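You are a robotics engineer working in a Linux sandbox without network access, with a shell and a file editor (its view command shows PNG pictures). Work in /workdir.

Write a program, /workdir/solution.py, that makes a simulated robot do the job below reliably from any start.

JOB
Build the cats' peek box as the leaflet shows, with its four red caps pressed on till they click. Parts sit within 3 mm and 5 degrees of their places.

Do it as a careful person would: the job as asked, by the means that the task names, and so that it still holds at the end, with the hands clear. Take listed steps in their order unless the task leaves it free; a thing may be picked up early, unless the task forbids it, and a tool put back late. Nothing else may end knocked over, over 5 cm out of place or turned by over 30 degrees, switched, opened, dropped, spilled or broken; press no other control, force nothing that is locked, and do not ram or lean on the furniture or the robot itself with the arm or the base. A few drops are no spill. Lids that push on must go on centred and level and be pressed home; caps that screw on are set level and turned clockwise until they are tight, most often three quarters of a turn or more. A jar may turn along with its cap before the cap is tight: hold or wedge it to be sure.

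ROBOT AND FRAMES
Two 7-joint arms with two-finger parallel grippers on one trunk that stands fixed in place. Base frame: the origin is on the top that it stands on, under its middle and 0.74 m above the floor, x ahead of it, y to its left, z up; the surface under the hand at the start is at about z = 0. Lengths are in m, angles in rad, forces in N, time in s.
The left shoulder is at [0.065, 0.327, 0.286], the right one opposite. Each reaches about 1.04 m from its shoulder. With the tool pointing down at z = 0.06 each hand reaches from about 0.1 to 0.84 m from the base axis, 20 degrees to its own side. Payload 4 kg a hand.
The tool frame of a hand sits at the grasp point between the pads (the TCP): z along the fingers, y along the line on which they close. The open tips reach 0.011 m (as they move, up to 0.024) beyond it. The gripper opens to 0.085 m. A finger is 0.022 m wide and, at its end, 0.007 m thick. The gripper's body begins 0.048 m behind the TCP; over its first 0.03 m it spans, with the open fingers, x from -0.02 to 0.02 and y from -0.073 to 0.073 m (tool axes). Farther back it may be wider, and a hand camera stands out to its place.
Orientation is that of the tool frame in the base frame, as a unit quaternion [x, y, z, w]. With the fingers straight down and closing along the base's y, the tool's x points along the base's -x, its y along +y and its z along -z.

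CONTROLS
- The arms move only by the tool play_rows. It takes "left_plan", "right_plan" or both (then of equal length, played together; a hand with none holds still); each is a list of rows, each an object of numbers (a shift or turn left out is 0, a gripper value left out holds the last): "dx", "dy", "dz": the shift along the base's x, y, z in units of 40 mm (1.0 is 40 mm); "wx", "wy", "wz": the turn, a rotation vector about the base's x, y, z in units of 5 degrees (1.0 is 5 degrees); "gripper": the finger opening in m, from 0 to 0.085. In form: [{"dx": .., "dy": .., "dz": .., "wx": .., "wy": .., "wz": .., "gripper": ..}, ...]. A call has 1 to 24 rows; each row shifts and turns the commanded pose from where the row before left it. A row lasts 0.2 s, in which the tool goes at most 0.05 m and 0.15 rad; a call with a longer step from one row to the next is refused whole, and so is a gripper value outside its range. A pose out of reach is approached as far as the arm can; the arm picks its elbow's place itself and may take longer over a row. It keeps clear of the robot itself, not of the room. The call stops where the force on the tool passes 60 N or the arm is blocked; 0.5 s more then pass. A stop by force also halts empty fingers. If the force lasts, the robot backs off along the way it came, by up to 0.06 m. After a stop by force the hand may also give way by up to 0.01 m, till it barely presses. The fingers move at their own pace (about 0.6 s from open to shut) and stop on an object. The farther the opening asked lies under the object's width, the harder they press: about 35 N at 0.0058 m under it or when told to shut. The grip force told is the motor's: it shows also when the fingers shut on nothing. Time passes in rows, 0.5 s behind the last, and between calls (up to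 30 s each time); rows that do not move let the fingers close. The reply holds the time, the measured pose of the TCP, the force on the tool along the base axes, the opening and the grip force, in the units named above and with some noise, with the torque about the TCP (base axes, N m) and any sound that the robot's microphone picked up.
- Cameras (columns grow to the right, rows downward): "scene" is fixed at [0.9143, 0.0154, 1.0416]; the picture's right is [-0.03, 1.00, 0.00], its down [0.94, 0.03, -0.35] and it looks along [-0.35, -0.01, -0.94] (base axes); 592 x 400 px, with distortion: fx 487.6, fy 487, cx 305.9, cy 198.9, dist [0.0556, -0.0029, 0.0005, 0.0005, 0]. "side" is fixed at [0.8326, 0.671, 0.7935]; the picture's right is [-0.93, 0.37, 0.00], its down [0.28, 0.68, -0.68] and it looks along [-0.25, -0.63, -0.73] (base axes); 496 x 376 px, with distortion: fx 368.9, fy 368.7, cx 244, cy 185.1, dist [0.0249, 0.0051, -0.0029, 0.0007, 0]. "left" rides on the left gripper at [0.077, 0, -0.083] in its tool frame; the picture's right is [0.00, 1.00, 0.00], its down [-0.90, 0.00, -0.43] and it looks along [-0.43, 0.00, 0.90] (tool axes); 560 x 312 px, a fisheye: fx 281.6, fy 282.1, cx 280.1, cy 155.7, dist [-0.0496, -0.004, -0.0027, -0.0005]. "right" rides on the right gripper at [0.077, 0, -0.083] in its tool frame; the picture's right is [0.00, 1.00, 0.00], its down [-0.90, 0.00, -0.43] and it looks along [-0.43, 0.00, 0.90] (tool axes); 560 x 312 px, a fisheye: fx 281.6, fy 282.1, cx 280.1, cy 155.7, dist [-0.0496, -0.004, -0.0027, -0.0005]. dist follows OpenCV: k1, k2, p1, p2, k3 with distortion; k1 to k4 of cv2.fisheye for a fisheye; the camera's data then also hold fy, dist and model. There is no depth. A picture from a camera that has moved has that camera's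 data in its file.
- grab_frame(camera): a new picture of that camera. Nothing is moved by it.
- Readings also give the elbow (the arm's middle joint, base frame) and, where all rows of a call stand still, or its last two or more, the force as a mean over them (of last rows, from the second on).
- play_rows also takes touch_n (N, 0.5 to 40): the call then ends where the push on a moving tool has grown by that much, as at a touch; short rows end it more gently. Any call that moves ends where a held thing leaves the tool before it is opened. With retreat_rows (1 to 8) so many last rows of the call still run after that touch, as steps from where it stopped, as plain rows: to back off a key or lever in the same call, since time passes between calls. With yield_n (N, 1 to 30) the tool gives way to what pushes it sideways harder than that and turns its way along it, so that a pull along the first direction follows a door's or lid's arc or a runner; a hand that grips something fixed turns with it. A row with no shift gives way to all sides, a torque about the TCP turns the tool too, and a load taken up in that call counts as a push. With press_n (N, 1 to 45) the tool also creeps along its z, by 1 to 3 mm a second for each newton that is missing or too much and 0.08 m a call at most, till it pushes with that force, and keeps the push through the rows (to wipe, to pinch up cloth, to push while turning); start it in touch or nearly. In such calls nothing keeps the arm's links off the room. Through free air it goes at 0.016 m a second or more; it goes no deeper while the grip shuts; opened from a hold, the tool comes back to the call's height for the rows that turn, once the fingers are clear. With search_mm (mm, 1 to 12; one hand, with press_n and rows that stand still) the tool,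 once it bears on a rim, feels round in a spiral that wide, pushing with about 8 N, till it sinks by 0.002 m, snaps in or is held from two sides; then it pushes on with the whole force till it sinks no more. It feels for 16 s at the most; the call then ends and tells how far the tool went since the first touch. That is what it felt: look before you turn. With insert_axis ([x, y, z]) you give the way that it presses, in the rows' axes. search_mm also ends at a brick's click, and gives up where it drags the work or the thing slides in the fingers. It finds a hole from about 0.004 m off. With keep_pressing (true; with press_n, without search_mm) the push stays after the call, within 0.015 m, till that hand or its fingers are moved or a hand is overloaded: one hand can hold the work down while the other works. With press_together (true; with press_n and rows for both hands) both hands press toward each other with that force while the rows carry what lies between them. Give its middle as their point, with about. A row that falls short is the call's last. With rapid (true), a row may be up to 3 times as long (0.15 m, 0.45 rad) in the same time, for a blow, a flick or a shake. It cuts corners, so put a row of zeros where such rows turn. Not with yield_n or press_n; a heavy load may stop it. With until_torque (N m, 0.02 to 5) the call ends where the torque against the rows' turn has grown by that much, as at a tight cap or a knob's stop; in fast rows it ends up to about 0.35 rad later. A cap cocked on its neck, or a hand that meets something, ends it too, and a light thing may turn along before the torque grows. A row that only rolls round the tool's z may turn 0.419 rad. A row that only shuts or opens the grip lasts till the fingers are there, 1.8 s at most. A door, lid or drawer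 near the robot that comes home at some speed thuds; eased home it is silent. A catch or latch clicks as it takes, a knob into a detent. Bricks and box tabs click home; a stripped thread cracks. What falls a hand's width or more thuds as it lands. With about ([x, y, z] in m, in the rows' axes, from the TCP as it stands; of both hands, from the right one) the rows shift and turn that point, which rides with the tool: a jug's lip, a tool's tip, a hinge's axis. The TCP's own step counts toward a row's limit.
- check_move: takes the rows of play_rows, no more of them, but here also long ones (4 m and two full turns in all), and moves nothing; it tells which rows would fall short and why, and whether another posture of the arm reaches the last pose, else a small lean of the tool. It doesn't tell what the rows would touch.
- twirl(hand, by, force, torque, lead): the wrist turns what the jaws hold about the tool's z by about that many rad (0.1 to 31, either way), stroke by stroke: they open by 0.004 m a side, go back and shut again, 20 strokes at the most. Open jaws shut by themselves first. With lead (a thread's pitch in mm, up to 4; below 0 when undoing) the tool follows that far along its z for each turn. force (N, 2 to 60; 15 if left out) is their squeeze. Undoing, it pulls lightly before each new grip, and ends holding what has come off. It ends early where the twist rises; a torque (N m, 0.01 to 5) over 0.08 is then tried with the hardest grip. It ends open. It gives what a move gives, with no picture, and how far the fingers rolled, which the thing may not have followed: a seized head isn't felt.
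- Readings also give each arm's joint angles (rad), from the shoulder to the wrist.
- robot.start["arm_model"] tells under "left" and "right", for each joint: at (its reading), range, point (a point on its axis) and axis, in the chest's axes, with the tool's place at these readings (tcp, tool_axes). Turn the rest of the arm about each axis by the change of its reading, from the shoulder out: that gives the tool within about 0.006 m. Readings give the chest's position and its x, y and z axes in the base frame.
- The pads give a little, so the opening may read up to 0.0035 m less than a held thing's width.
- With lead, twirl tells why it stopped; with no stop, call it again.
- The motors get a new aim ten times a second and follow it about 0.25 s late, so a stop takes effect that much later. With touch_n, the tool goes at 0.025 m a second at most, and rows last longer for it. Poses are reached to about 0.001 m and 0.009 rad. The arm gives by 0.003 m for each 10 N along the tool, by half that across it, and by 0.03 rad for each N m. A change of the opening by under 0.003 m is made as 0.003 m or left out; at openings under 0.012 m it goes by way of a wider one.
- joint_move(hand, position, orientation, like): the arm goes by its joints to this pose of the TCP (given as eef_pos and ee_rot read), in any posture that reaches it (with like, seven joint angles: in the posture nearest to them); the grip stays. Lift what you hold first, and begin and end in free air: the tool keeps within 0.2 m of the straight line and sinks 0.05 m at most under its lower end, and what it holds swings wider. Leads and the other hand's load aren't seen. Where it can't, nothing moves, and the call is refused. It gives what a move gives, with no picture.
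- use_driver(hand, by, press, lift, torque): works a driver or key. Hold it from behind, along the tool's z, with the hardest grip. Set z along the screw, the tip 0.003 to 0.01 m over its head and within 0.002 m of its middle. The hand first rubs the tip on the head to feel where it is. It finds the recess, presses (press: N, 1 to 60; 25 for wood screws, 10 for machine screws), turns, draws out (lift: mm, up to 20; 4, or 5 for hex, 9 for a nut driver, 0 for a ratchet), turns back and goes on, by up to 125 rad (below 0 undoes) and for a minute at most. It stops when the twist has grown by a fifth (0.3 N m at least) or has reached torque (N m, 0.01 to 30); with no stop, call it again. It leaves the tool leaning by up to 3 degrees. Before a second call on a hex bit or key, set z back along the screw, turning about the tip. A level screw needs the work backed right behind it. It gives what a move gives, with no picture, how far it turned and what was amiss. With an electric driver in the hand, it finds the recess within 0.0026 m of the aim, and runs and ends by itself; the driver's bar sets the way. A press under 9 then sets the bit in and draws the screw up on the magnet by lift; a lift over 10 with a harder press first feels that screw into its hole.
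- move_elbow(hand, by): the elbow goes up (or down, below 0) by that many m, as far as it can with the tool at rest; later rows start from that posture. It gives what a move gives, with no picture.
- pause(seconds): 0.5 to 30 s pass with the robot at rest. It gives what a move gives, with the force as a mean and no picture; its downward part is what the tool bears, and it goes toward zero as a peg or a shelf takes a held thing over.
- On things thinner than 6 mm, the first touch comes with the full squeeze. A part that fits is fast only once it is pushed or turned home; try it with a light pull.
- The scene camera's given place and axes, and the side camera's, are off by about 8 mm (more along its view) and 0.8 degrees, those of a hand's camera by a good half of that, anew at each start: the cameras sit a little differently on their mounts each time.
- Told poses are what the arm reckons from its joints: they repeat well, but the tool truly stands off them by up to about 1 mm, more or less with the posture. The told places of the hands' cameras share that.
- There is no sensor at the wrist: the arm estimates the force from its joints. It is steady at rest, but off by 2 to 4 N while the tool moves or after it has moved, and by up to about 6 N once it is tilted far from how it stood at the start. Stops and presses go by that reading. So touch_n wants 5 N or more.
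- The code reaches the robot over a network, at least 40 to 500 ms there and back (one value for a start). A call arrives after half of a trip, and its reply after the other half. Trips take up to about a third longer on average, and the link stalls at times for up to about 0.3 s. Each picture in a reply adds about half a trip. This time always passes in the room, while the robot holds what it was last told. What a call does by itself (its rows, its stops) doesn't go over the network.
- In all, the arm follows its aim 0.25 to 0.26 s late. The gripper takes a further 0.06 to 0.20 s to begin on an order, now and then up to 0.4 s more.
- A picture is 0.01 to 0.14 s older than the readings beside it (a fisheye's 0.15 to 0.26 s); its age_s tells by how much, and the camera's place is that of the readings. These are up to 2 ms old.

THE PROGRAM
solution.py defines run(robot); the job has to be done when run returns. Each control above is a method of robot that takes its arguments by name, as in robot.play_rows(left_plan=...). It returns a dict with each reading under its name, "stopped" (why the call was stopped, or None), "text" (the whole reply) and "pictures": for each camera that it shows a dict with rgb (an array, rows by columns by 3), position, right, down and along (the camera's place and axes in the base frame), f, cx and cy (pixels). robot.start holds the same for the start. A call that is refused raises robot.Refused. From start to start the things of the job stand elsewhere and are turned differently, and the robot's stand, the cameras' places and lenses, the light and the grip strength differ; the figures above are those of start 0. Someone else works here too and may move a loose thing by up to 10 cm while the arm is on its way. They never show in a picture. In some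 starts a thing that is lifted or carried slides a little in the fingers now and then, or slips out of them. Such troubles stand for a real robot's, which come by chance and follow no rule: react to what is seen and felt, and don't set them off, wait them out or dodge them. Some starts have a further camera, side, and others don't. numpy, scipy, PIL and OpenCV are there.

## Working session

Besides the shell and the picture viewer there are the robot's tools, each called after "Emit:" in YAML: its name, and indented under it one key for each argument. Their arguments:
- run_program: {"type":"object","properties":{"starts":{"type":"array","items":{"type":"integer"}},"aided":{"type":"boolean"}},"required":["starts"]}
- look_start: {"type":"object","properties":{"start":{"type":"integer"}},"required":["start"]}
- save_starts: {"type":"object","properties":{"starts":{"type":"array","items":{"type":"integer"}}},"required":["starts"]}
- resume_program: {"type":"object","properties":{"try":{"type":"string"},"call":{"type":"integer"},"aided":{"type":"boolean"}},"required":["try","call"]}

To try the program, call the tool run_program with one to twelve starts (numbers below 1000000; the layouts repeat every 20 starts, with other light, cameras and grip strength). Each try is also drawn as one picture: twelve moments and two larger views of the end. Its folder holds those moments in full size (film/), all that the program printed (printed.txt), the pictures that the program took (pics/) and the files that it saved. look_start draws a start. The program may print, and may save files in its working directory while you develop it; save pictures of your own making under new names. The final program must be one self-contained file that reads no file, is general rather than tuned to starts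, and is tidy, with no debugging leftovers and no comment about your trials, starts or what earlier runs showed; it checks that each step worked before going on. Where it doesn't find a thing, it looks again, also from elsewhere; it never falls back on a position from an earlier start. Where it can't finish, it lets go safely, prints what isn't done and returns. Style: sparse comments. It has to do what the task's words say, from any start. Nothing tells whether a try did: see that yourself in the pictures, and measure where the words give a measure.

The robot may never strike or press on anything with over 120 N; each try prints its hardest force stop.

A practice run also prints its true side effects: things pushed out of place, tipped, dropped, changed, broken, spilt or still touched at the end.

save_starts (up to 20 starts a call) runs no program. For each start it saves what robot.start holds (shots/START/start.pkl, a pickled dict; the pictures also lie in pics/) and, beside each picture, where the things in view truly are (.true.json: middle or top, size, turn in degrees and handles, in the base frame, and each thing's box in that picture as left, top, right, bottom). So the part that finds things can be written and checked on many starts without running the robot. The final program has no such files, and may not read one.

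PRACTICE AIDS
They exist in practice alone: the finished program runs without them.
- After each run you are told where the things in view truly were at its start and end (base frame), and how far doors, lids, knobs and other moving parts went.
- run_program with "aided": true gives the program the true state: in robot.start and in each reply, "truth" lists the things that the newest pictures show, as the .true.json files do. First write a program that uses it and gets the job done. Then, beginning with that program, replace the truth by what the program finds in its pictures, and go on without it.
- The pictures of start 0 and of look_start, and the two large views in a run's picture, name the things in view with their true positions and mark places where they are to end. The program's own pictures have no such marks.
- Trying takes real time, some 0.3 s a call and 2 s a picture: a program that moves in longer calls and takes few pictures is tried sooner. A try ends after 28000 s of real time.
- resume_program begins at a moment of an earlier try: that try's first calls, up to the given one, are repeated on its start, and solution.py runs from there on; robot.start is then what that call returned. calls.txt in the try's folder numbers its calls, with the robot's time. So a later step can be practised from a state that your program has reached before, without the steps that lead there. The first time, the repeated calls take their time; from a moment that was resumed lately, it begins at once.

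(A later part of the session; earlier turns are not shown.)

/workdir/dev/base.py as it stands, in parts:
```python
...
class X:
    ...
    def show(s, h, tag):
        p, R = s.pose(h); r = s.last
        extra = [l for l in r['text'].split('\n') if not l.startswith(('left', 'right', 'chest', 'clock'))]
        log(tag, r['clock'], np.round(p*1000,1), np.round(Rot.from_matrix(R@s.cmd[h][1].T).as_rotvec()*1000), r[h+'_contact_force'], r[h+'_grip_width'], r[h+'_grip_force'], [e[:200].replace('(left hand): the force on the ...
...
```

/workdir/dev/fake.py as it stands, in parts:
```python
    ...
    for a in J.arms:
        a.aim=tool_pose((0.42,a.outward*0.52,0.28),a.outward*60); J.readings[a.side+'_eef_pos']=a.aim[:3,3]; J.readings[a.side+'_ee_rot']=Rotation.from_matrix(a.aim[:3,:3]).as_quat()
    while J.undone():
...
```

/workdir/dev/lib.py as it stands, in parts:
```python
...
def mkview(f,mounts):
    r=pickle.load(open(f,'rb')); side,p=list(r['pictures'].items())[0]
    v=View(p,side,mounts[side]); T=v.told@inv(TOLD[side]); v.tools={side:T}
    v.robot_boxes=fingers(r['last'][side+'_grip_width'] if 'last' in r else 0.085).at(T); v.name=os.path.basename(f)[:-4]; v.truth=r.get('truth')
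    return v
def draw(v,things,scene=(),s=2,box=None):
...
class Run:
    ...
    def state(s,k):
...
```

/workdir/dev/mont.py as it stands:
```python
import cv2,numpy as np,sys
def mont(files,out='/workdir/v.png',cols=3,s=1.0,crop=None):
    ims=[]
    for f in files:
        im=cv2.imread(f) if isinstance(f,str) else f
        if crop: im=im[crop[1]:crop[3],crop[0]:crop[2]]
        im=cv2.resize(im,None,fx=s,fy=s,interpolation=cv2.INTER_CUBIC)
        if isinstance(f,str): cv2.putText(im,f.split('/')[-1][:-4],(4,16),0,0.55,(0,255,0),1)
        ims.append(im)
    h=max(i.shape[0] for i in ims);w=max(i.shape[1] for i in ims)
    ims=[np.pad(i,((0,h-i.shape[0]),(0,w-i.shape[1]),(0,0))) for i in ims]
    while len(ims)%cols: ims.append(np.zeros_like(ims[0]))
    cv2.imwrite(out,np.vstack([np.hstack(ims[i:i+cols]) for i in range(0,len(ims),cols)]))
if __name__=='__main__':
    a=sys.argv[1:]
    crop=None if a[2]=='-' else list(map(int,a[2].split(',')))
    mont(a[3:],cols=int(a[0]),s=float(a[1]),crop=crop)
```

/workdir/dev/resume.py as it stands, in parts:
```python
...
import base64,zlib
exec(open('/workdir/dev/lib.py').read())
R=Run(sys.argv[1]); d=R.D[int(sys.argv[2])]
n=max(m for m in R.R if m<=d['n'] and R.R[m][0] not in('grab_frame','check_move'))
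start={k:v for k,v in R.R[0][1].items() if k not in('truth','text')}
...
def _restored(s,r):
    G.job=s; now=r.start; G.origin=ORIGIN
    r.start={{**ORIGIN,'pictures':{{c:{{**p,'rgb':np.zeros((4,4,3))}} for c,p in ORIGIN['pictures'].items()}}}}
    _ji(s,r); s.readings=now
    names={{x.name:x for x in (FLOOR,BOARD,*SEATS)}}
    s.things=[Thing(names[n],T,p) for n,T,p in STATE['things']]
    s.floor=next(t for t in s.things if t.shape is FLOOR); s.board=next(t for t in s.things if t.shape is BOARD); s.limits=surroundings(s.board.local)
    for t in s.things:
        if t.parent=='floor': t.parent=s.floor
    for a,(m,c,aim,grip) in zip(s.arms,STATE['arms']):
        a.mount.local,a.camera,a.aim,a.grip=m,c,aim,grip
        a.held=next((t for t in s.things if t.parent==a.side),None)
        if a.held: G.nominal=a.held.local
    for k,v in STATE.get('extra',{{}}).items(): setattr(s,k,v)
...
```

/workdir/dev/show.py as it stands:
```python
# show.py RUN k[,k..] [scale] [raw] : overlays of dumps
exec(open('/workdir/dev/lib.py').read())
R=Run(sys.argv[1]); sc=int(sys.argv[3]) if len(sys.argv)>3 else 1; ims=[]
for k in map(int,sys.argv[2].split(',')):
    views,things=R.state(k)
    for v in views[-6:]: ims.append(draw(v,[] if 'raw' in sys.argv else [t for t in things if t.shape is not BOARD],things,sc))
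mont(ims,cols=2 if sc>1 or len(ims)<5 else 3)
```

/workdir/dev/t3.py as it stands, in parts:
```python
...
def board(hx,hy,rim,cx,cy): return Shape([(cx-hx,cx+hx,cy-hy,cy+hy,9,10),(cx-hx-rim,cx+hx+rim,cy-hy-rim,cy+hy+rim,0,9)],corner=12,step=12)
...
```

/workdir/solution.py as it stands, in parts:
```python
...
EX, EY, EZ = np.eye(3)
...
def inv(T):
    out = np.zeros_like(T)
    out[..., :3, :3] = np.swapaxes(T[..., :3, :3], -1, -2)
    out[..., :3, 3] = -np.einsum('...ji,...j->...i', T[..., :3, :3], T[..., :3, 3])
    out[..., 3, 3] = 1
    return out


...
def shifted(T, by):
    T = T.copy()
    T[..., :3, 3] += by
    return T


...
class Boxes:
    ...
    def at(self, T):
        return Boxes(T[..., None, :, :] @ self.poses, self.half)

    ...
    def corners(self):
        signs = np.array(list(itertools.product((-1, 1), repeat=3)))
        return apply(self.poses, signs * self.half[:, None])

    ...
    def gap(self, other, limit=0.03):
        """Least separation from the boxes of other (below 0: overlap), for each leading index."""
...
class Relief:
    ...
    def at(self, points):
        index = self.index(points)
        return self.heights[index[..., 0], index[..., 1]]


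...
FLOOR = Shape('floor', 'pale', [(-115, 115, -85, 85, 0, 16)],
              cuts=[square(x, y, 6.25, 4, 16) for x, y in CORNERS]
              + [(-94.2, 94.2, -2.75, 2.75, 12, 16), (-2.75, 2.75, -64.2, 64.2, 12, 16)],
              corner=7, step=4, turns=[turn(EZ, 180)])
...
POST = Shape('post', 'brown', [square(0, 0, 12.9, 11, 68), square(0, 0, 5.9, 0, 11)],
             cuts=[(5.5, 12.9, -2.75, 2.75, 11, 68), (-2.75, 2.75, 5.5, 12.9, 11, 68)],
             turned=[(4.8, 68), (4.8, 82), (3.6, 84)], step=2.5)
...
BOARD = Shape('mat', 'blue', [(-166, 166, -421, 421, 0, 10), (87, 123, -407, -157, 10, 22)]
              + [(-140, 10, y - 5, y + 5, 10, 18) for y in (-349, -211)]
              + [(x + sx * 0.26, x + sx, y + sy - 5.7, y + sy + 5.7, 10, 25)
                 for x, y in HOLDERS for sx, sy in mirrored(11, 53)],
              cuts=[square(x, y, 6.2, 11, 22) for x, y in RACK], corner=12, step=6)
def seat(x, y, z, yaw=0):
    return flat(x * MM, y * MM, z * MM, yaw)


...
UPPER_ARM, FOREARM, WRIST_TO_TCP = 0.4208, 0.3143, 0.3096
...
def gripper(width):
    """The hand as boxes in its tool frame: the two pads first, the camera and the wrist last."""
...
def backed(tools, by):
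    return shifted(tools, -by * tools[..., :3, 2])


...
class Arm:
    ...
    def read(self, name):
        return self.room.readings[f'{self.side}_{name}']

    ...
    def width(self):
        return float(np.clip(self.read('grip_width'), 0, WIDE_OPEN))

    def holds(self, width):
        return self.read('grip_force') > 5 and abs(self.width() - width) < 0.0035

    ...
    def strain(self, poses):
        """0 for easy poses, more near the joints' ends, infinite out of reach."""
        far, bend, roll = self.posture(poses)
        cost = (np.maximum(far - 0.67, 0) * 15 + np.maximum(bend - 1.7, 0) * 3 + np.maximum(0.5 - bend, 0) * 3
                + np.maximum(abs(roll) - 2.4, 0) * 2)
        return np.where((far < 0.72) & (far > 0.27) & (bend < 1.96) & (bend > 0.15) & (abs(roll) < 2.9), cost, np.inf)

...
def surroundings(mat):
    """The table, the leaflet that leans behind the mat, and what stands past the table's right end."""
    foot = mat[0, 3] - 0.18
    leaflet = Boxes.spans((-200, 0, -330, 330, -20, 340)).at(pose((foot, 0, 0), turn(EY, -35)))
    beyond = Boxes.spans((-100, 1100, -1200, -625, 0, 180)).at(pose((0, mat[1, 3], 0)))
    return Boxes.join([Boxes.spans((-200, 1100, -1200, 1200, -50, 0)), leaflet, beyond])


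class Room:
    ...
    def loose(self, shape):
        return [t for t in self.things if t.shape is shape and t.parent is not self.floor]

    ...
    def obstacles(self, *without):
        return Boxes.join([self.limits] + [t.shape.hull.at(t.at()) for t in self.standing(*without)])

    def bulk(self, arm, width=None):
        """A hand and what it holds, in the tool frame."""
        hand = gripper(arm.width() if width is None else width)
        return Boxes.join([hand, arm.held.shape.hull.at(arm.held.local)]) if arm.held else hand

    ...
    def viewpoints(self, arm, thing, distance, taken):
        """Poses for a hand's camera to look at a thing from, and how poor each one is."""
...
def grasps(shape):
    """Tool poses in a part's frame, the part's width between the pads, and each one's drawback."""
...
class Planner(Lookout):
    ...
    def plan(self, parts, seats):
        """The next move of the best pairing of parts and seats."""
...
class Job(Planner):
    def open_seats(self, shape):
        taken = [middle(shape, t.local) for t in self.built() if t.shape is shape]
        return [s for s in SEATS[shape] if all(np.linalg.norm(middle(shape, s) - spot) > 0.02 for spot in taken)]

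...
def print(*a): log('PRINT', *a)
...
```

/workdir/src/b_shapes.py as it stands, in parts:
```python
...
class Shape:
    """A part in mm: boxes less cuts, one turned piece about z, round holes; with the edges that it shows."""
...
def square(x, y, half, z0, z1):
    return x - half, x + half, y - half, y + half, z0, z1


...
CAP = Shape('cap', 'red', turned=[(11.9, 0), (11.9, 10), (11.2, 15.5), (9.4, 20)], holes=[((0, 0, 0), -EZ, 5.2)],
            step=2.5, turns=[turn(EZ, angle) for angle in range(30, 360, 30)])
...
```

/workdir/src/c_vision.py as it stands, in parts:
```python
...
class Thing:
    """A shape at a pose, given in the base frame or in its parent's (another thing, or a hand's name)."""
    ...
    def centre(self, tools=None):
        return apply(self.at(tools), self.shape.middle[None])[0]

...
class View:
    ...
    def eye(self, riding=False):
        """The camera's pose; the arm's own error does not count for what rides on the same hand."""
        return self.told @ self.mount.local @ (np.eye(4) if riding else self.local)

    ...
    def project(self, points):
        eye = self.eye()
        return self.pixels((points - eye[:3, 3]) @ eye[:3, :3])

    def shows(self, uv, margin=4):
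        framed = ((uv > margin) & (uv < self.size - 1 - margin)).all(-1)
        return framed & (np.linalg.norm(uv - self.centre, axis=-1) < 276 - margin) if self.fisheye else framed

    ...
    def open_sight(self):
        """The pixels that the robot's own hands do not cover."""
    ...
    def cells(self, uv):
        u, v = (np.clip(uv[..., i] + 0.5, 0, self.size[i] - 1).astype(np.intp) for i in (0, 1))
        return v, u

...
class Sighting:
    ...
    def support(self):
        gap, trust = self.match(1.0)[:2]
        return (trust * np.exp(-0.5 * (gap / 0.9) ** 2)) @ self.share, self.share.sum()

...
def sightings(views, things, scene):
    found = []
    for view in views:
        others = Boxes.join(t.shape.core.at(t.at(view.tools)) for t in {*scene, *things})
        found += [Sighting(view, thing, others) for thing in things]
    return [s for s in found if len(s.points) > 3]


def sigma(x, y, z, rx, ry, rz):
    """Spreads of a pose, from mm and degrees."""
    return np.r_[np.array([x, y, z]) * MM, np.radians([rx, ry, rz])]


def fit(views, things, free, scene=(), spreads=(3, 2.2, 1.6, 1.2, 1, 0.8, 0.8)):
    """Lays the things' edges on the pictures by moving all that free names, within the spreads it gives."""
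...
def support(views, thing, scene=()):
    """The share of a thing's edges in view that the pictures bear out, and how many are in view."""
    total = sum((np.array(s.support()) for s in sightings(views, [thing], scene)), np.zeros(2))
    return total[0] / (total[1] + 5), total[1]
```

```bash
cd /workdir
cat >> dev/lib.py <<'EOF'
def job(R,k):
    class Fake:
        class Refused(Exception): pass
    d=R.D[k]; r=Fake(); o=d.get('origin') or R.R[0][1]; r.start={**o,'pictures':{c:{**p,'rgb':np.zeros((4,4,3))} for c,p in o['pictures'].items()}}
    J=Job(r); n=max(m for m in R.R if m<=d['n'] and R.R[m][0] not in('grab_frame','check_move')); J.readings=dict(R.R[n][1])
    views,J.things=R.state(k); J.floor=next(t for t in J.things if t.shape is FLOOR); J.board=next(t for t in J.things if t.shape is BOARD); J.limits=surroundings(J.board.local)
    for a,(m,c,aim,grip) in zip(J.arms,d['arms']):
        a.mount.local,a.camera,a.aim,a.grip=m,c,aim,grip; a.held=next((t for t in J.things if t.parent==a.side),None)
    return J,views
def put(J,a,T,w=None):
    a.aim=T; J.readings[a.side+'_eef_pos']=T[:3,3]; J.readings[a.side+'_ee_rot']=Rotation.from_matrix(T[:3,:3]).as_quat()
    if w is not None: J.readings[a.side+'_grip_width']=w
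EOF
cat > t.py <<'EOF'
exec(open('/workdir/dev/lib.py').read())
R=Run('012'); J,_=job(R,50); L,Rr=J.arms
p=J.plan(J.loose(POST),J.open_seats(POST)); G=grasps(POST)[0][p.holds[0][1]]
part=p.part; part.parent='right'; part.local=inv(G); Rr.held=part; put(J,Rr,shifted(J.floor.at()@p.seat@G,.029*EZ),.0258)
print(Rr.aim)
tools,cost=J.viewpoints(L,part,.205,[])
hands=gripper(L.width()).at(tools); there=Rr.at()
w=(backed(tools, WRIST_TO_TCP)[..., 1, 3] - backed(there, WRIST_TO_TCP)[1, 3])
A=np.c_[np.isfinite(L.strain(tools)),hands.gap(J.obstacles())>.025,hands.corners()[..., 2].min((1, 2))>.105,w>.2,tools[:,1,3]-there[1,3]>.06,J.bulk(L).at(tools).gap(J.bulk(Rr).at(there), 0.05)>.045]
print(A.mean(0))
for i in np.flatnonzero(A[:,3]): print(i//12*30,(15,0,-15,-30)[i//3%4],i%3,A[i]*1,tools[i,:3,3],round(w[i],2))
EOF
python3 t.py
```

```text
[[-0.    1.    0.    0.43]
 [ 1.    0.    0.   -0.02]
 [ 0.    0.   -1.    0.11]
 [ 0.    0.    0.    1.  ]]
[0.88 0.95 1.   0.05 0.11 0.06]
240 -30 1 [1 1 1 1 1 0] [0.49 0.07 0.2 ] 0.22
240 -30 2 [1 1 1 1 1 0] [0.51 0.12 0.23] 0.27
270 -30 0 [1 1 1 1 1 0] [0.43 0.04 0.17] 0.22
270 -30 1 [1 1 1 1 1 0] [0.43 0.09 0.2 ] 0.26
270 -30 2 [1 1 1 1 1 0] [0.43 0.14 0.23] 0.31
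300 -30 1 [1 1 1 1 1 0] [0.38 0.07 0.2 ] 0.22
300 -30 2 [1 1 1 1 1 0] [0.36 0.12 0.23] 0.27
```

```bash
cd /workdir && cat > t.py <<'EOF'
exec(open('/workdir/dev/lib.py').read())
R=Run('012')
def post(hw=12.9,z0=11,z1=68,top=84,r=4.8,rt=3.6,ch=2,g=2.75,gb=5.5,t=5.9):
    return Shape('post', 'brown', [square(0, 0, hw, z0, z1), square(0, 0, t, 0, z0)],cuts=[(gb, hw, -g, g, z0, z1), (-g, g, gb, hw, z0, z1)],turned=[(r, z1), (r, top-ch), (rt, top)], step=2.5)
sets=[]
for k in (31,44,59,64,69,74,79):
    views,things=R.state(k)
    for t in things:
        if t.shape is POST and t.parent is None:
            near=[v for v in views if np.linalg.norm(v.eye()[:3,3]-t.centre())<.3]
            if len(near)>=2:
                t.local[2,3]=0 if t.local[2,3]<.005 else .011
                fit(near,[t],{t:sigma(1,1,.001,.001,.001,1)},things,(1.3,1,.8)); sets.append((near,t,[o for o in things if o is not t]))
print(len(sets))
def score(sh): return sum(sum(s.support()[0] for s in sightings(v,[Thing(sh,t.local)],sc)) for v,t,sc in sets)/sum(sum(s.support()[1] for s in sightings(v,[Thing(sh,t.local)],sc)) for v,t,sc in sets)
P=dict(hw=12.9,z0=11,z1=68,top=84,r=4.8,rt=3.6,ch=2,g=2.75,gb=5.5)
for key,st in (('z1',.5),('z0',.5),('top',.5),('hw',.15),('g',.15),('r',.15),('rt',.3),('ch',.5),('gb',.4)):
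    vals=P[key]+st*np.arange(-3,4); sc=np.array([score(post(**{**P,key:v})) for v in vals]); print(key,vals,sc*100); P[key]=vals[sc.argmax()]
print(P)
sh=post(**P); v,t,sc=sets[3]
mont([draw(x,[Thing(sh,t.local)] if o else [],sc,5,(t.centre(),100,130)) for x in v[:2] for o in (0,1)],cols=4)
EOF
time python3 t.py
```

```text
17
z1 [66.5 67.  67.5 68.  68.5 69.  69.5] [47.75 48.42 50.4  53.43 57.22 60.56 61.16]
z0 [ 9.5 10.  10.5 11.  11.5 12.  12.5] [59.45 60.03 60.52 61.16 61.59 61.6  61.19]
top [82.5 83.  83.5 84.  84.5 85.  85.5] [59.05 59.02 59.95 61.6  62.76 62.4  61.  ]
hw [12.45 12.6  12.75 12.9  13.05 13.2  13.35] [63.23 64.44 64.21 62.76 60.27 57.28 53.62]
g [2.3  2.45 2.6  2.75 2.9  3.05 3.2 ] [63.56 64.34 64.65 64.44 63.77 62.66 61.01]
r [4.35 4.5  4.65 4.8  4.95 5.1  5.25] [63.92 64.47 64.63 64.65 64.35 63.77 62.96]
rt [2.7 3.  3.3 3.6 3.9 4.2 4.5] [63.27 64.03 64.58 64.65 64.48 63.9  63.33]
ch [0.5 1.  1.5 2.  2.5 3.  3.5] [63.79 64.15 64.72 64.65 64.81 64.79 64.86]
gb [4.3 4.7 5.1 5.5 5.9 6.3 6.7] [64.94 64.74 64.63 64.86 65.21 65.44 65.05]
{'hw': np.float64(12.6), 'z0': np.float64(12.0), 'z1': np.float64(69.5), 'top': np.float64(84.5), 'r': np.float64(4.8), 'rt': np.float64(3.6), 'ch': np.float64(3.5), 'g': np.float64(2.6), 'gb': np.float64(6.3)}
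real	0m28.986s
user	0m26.834s
sys	0m2.240s
```

View /workdir/v.png

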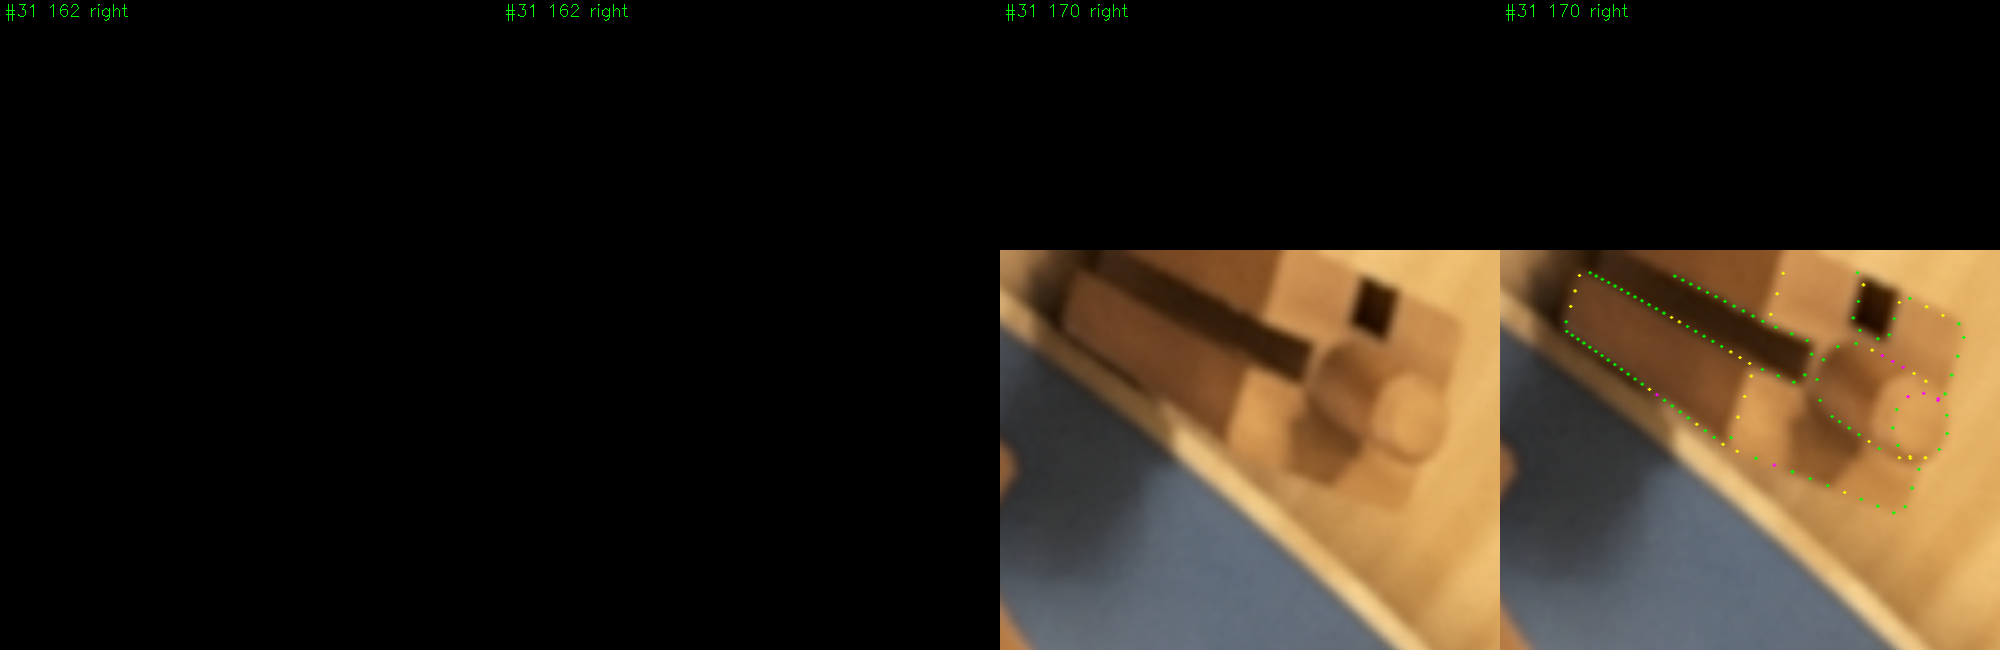

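```bash
cd /workdir && cat > t.py <<'EOF'
exec(open('/workdir/dev/lib.py').read())
R=Run('012')
def cap(r0=11.9,z1=10,r2=11.2,z2=15.5,r3=9.4,z3=20):
    return Shape('cap', 'red', turned=[(r0, 0), (r0, z1), (r2, z2), (r3, z3)], holes=[((0, 0, 0), -EZ, 5.2)],step=2.5)
V=[]
for k in (11,13,17,19,25,27,33,46,81,86,90):
    V+=R.state(k)[0]
things=R.state(90)[1]; sets=[]
for t in things:
    if t.shape is CAP:
        near=[v for v in V if np.linalg.norm(v.eye()[:3,3]-t.centre())<.3 and v.shows(v.project(t.centre()),20) and v.open_sight()[v.cells(v.project(t.centre()))]]
        t.local[2,3]=.01
        sc=[o for o in things if o is not t and o.shape in(BOARD,FLOOR)]
        fit(near,[t],{t:sigma(1,1,.001,.001,.001,1)},sc,(2,1.3,1,.8)); sets.append((near,t,sc)); print(len(near),t.centre()*1000)
def score(sh): return sum(sum(s.support()[0] for s in sightings(v,[Thing(sh,t.local)],sc)) for v,t,sc in sets)/sum(sum(s.support()[1] for s in sightings(v,[Thing(sh,t.local)],sc)) for v,t,sc in sets)
P=dict(r0=11.9,z1=10,r2=11.2,z2=15.5,r3=9.4,z3=20)
for key,st in (('z3',.6),('r3',.4),('r0',.2),('r2',.3),('z1',1),('z2',.7))*2:
    vals=P[key]+st*np.arange(-3,4); sc=np.array([score(cap(**{**P,key:v})) for v in vals]); print(key,vals,sc*100); P[key]=vals[sc.argmax()]
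print(P)
sh=cap(**P); L=sorted([(np.linalg.norm(x.eye()[:3,3]-t.centre()),i,j) for i,(v,t,sc) in enumerate(sets) for j,x in enumerate(v)])[:18:3]
mont([draw(sets[i][0][j],[Thing(sh,sets[i][1].local)] if o else [],sets[i][2],6,(sets[i][1].centre(),60,60)) for _,i,j in L for o in (0,1)],cols=4)
EOF
time python3 t.py
```

```text
3 [646.92 110.37  20.  ]
3 [646.91  50.1   20.  ]
5 [647.23  -9.58  20.  ]
5 [647.03 170.11  20.  ]
z3 [18.2 18.8 19.4 20.  20.6 21.2 21.8] [64.71 71.94 68.16 62.02 56.31 51.6  48.38]
r3 [ 8.2  8.6  9.   9.4  9.8 10.2 10.6] [56.03 61.36 64.92 71.94 65.05 57.5  51.55]
r0 [11.3 11.5 11.7 11.9 12.1 12.3 12.5] [63.67 72.49 73.   71.94 69.35 65.34 60.37]
r2 [10.3 10.6 10.9 11.2 11.5 11.8 12.1] [71.77 72.13 72.88 73.   64.47 62.87 60.23]
z1 [ 7  8  9 10 11 12 13] [72.4  72.55 73.03 73.   73.22 73.1  73.2 ]
z2 [13.4 14.1 14.8 15.5 16.2 16.9 17.6] [72.51 72.82 73.41 73.22 63.   59.59 56.15]
z3 [17.  17.6 18.2 18.8 19.4 20.  20.6] [60.78 71.02 74.15 73.41 69.45 63.25 57.44]
r3 [ 8.2  8.6  9.   9.4  9.8 10.2 10.6] [58.14 63.61 75.01 74.15 67.87 60.51 54.4 ]
r0 [11.1 11.3 11.5 11.7 11.9 12.1 12.3] [64.5  65.96 66.39 75.01 73.78 70.83 66.27]
r2 [10.3 10.6 10.9 11.2 11.5 11.8 12.1] [73.06 73.12 74.27 75.01 67.37 66.76 64.62]
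z1 [ 8  9 10 11 12 13 14] [66.14 66.37 66.64 75.01 75.   74.99 68.47]
z2 [12.7 13.4 14.1 14.8 15.5 16.2 16.9] [73.15 73.55 74.22 75.01 66.23 64.33 60.38]
{'r0': np.float64(11.700000000000001), 'z1': np.int64(11), 'r2': np.float64(11.2), 'z2': np.float64(14.8), 'r3': np.float64(9.0), 'z3': np.float64(18.2)}
real	0m4.557s
user	0m4.496s
sys	0m0.279s
```

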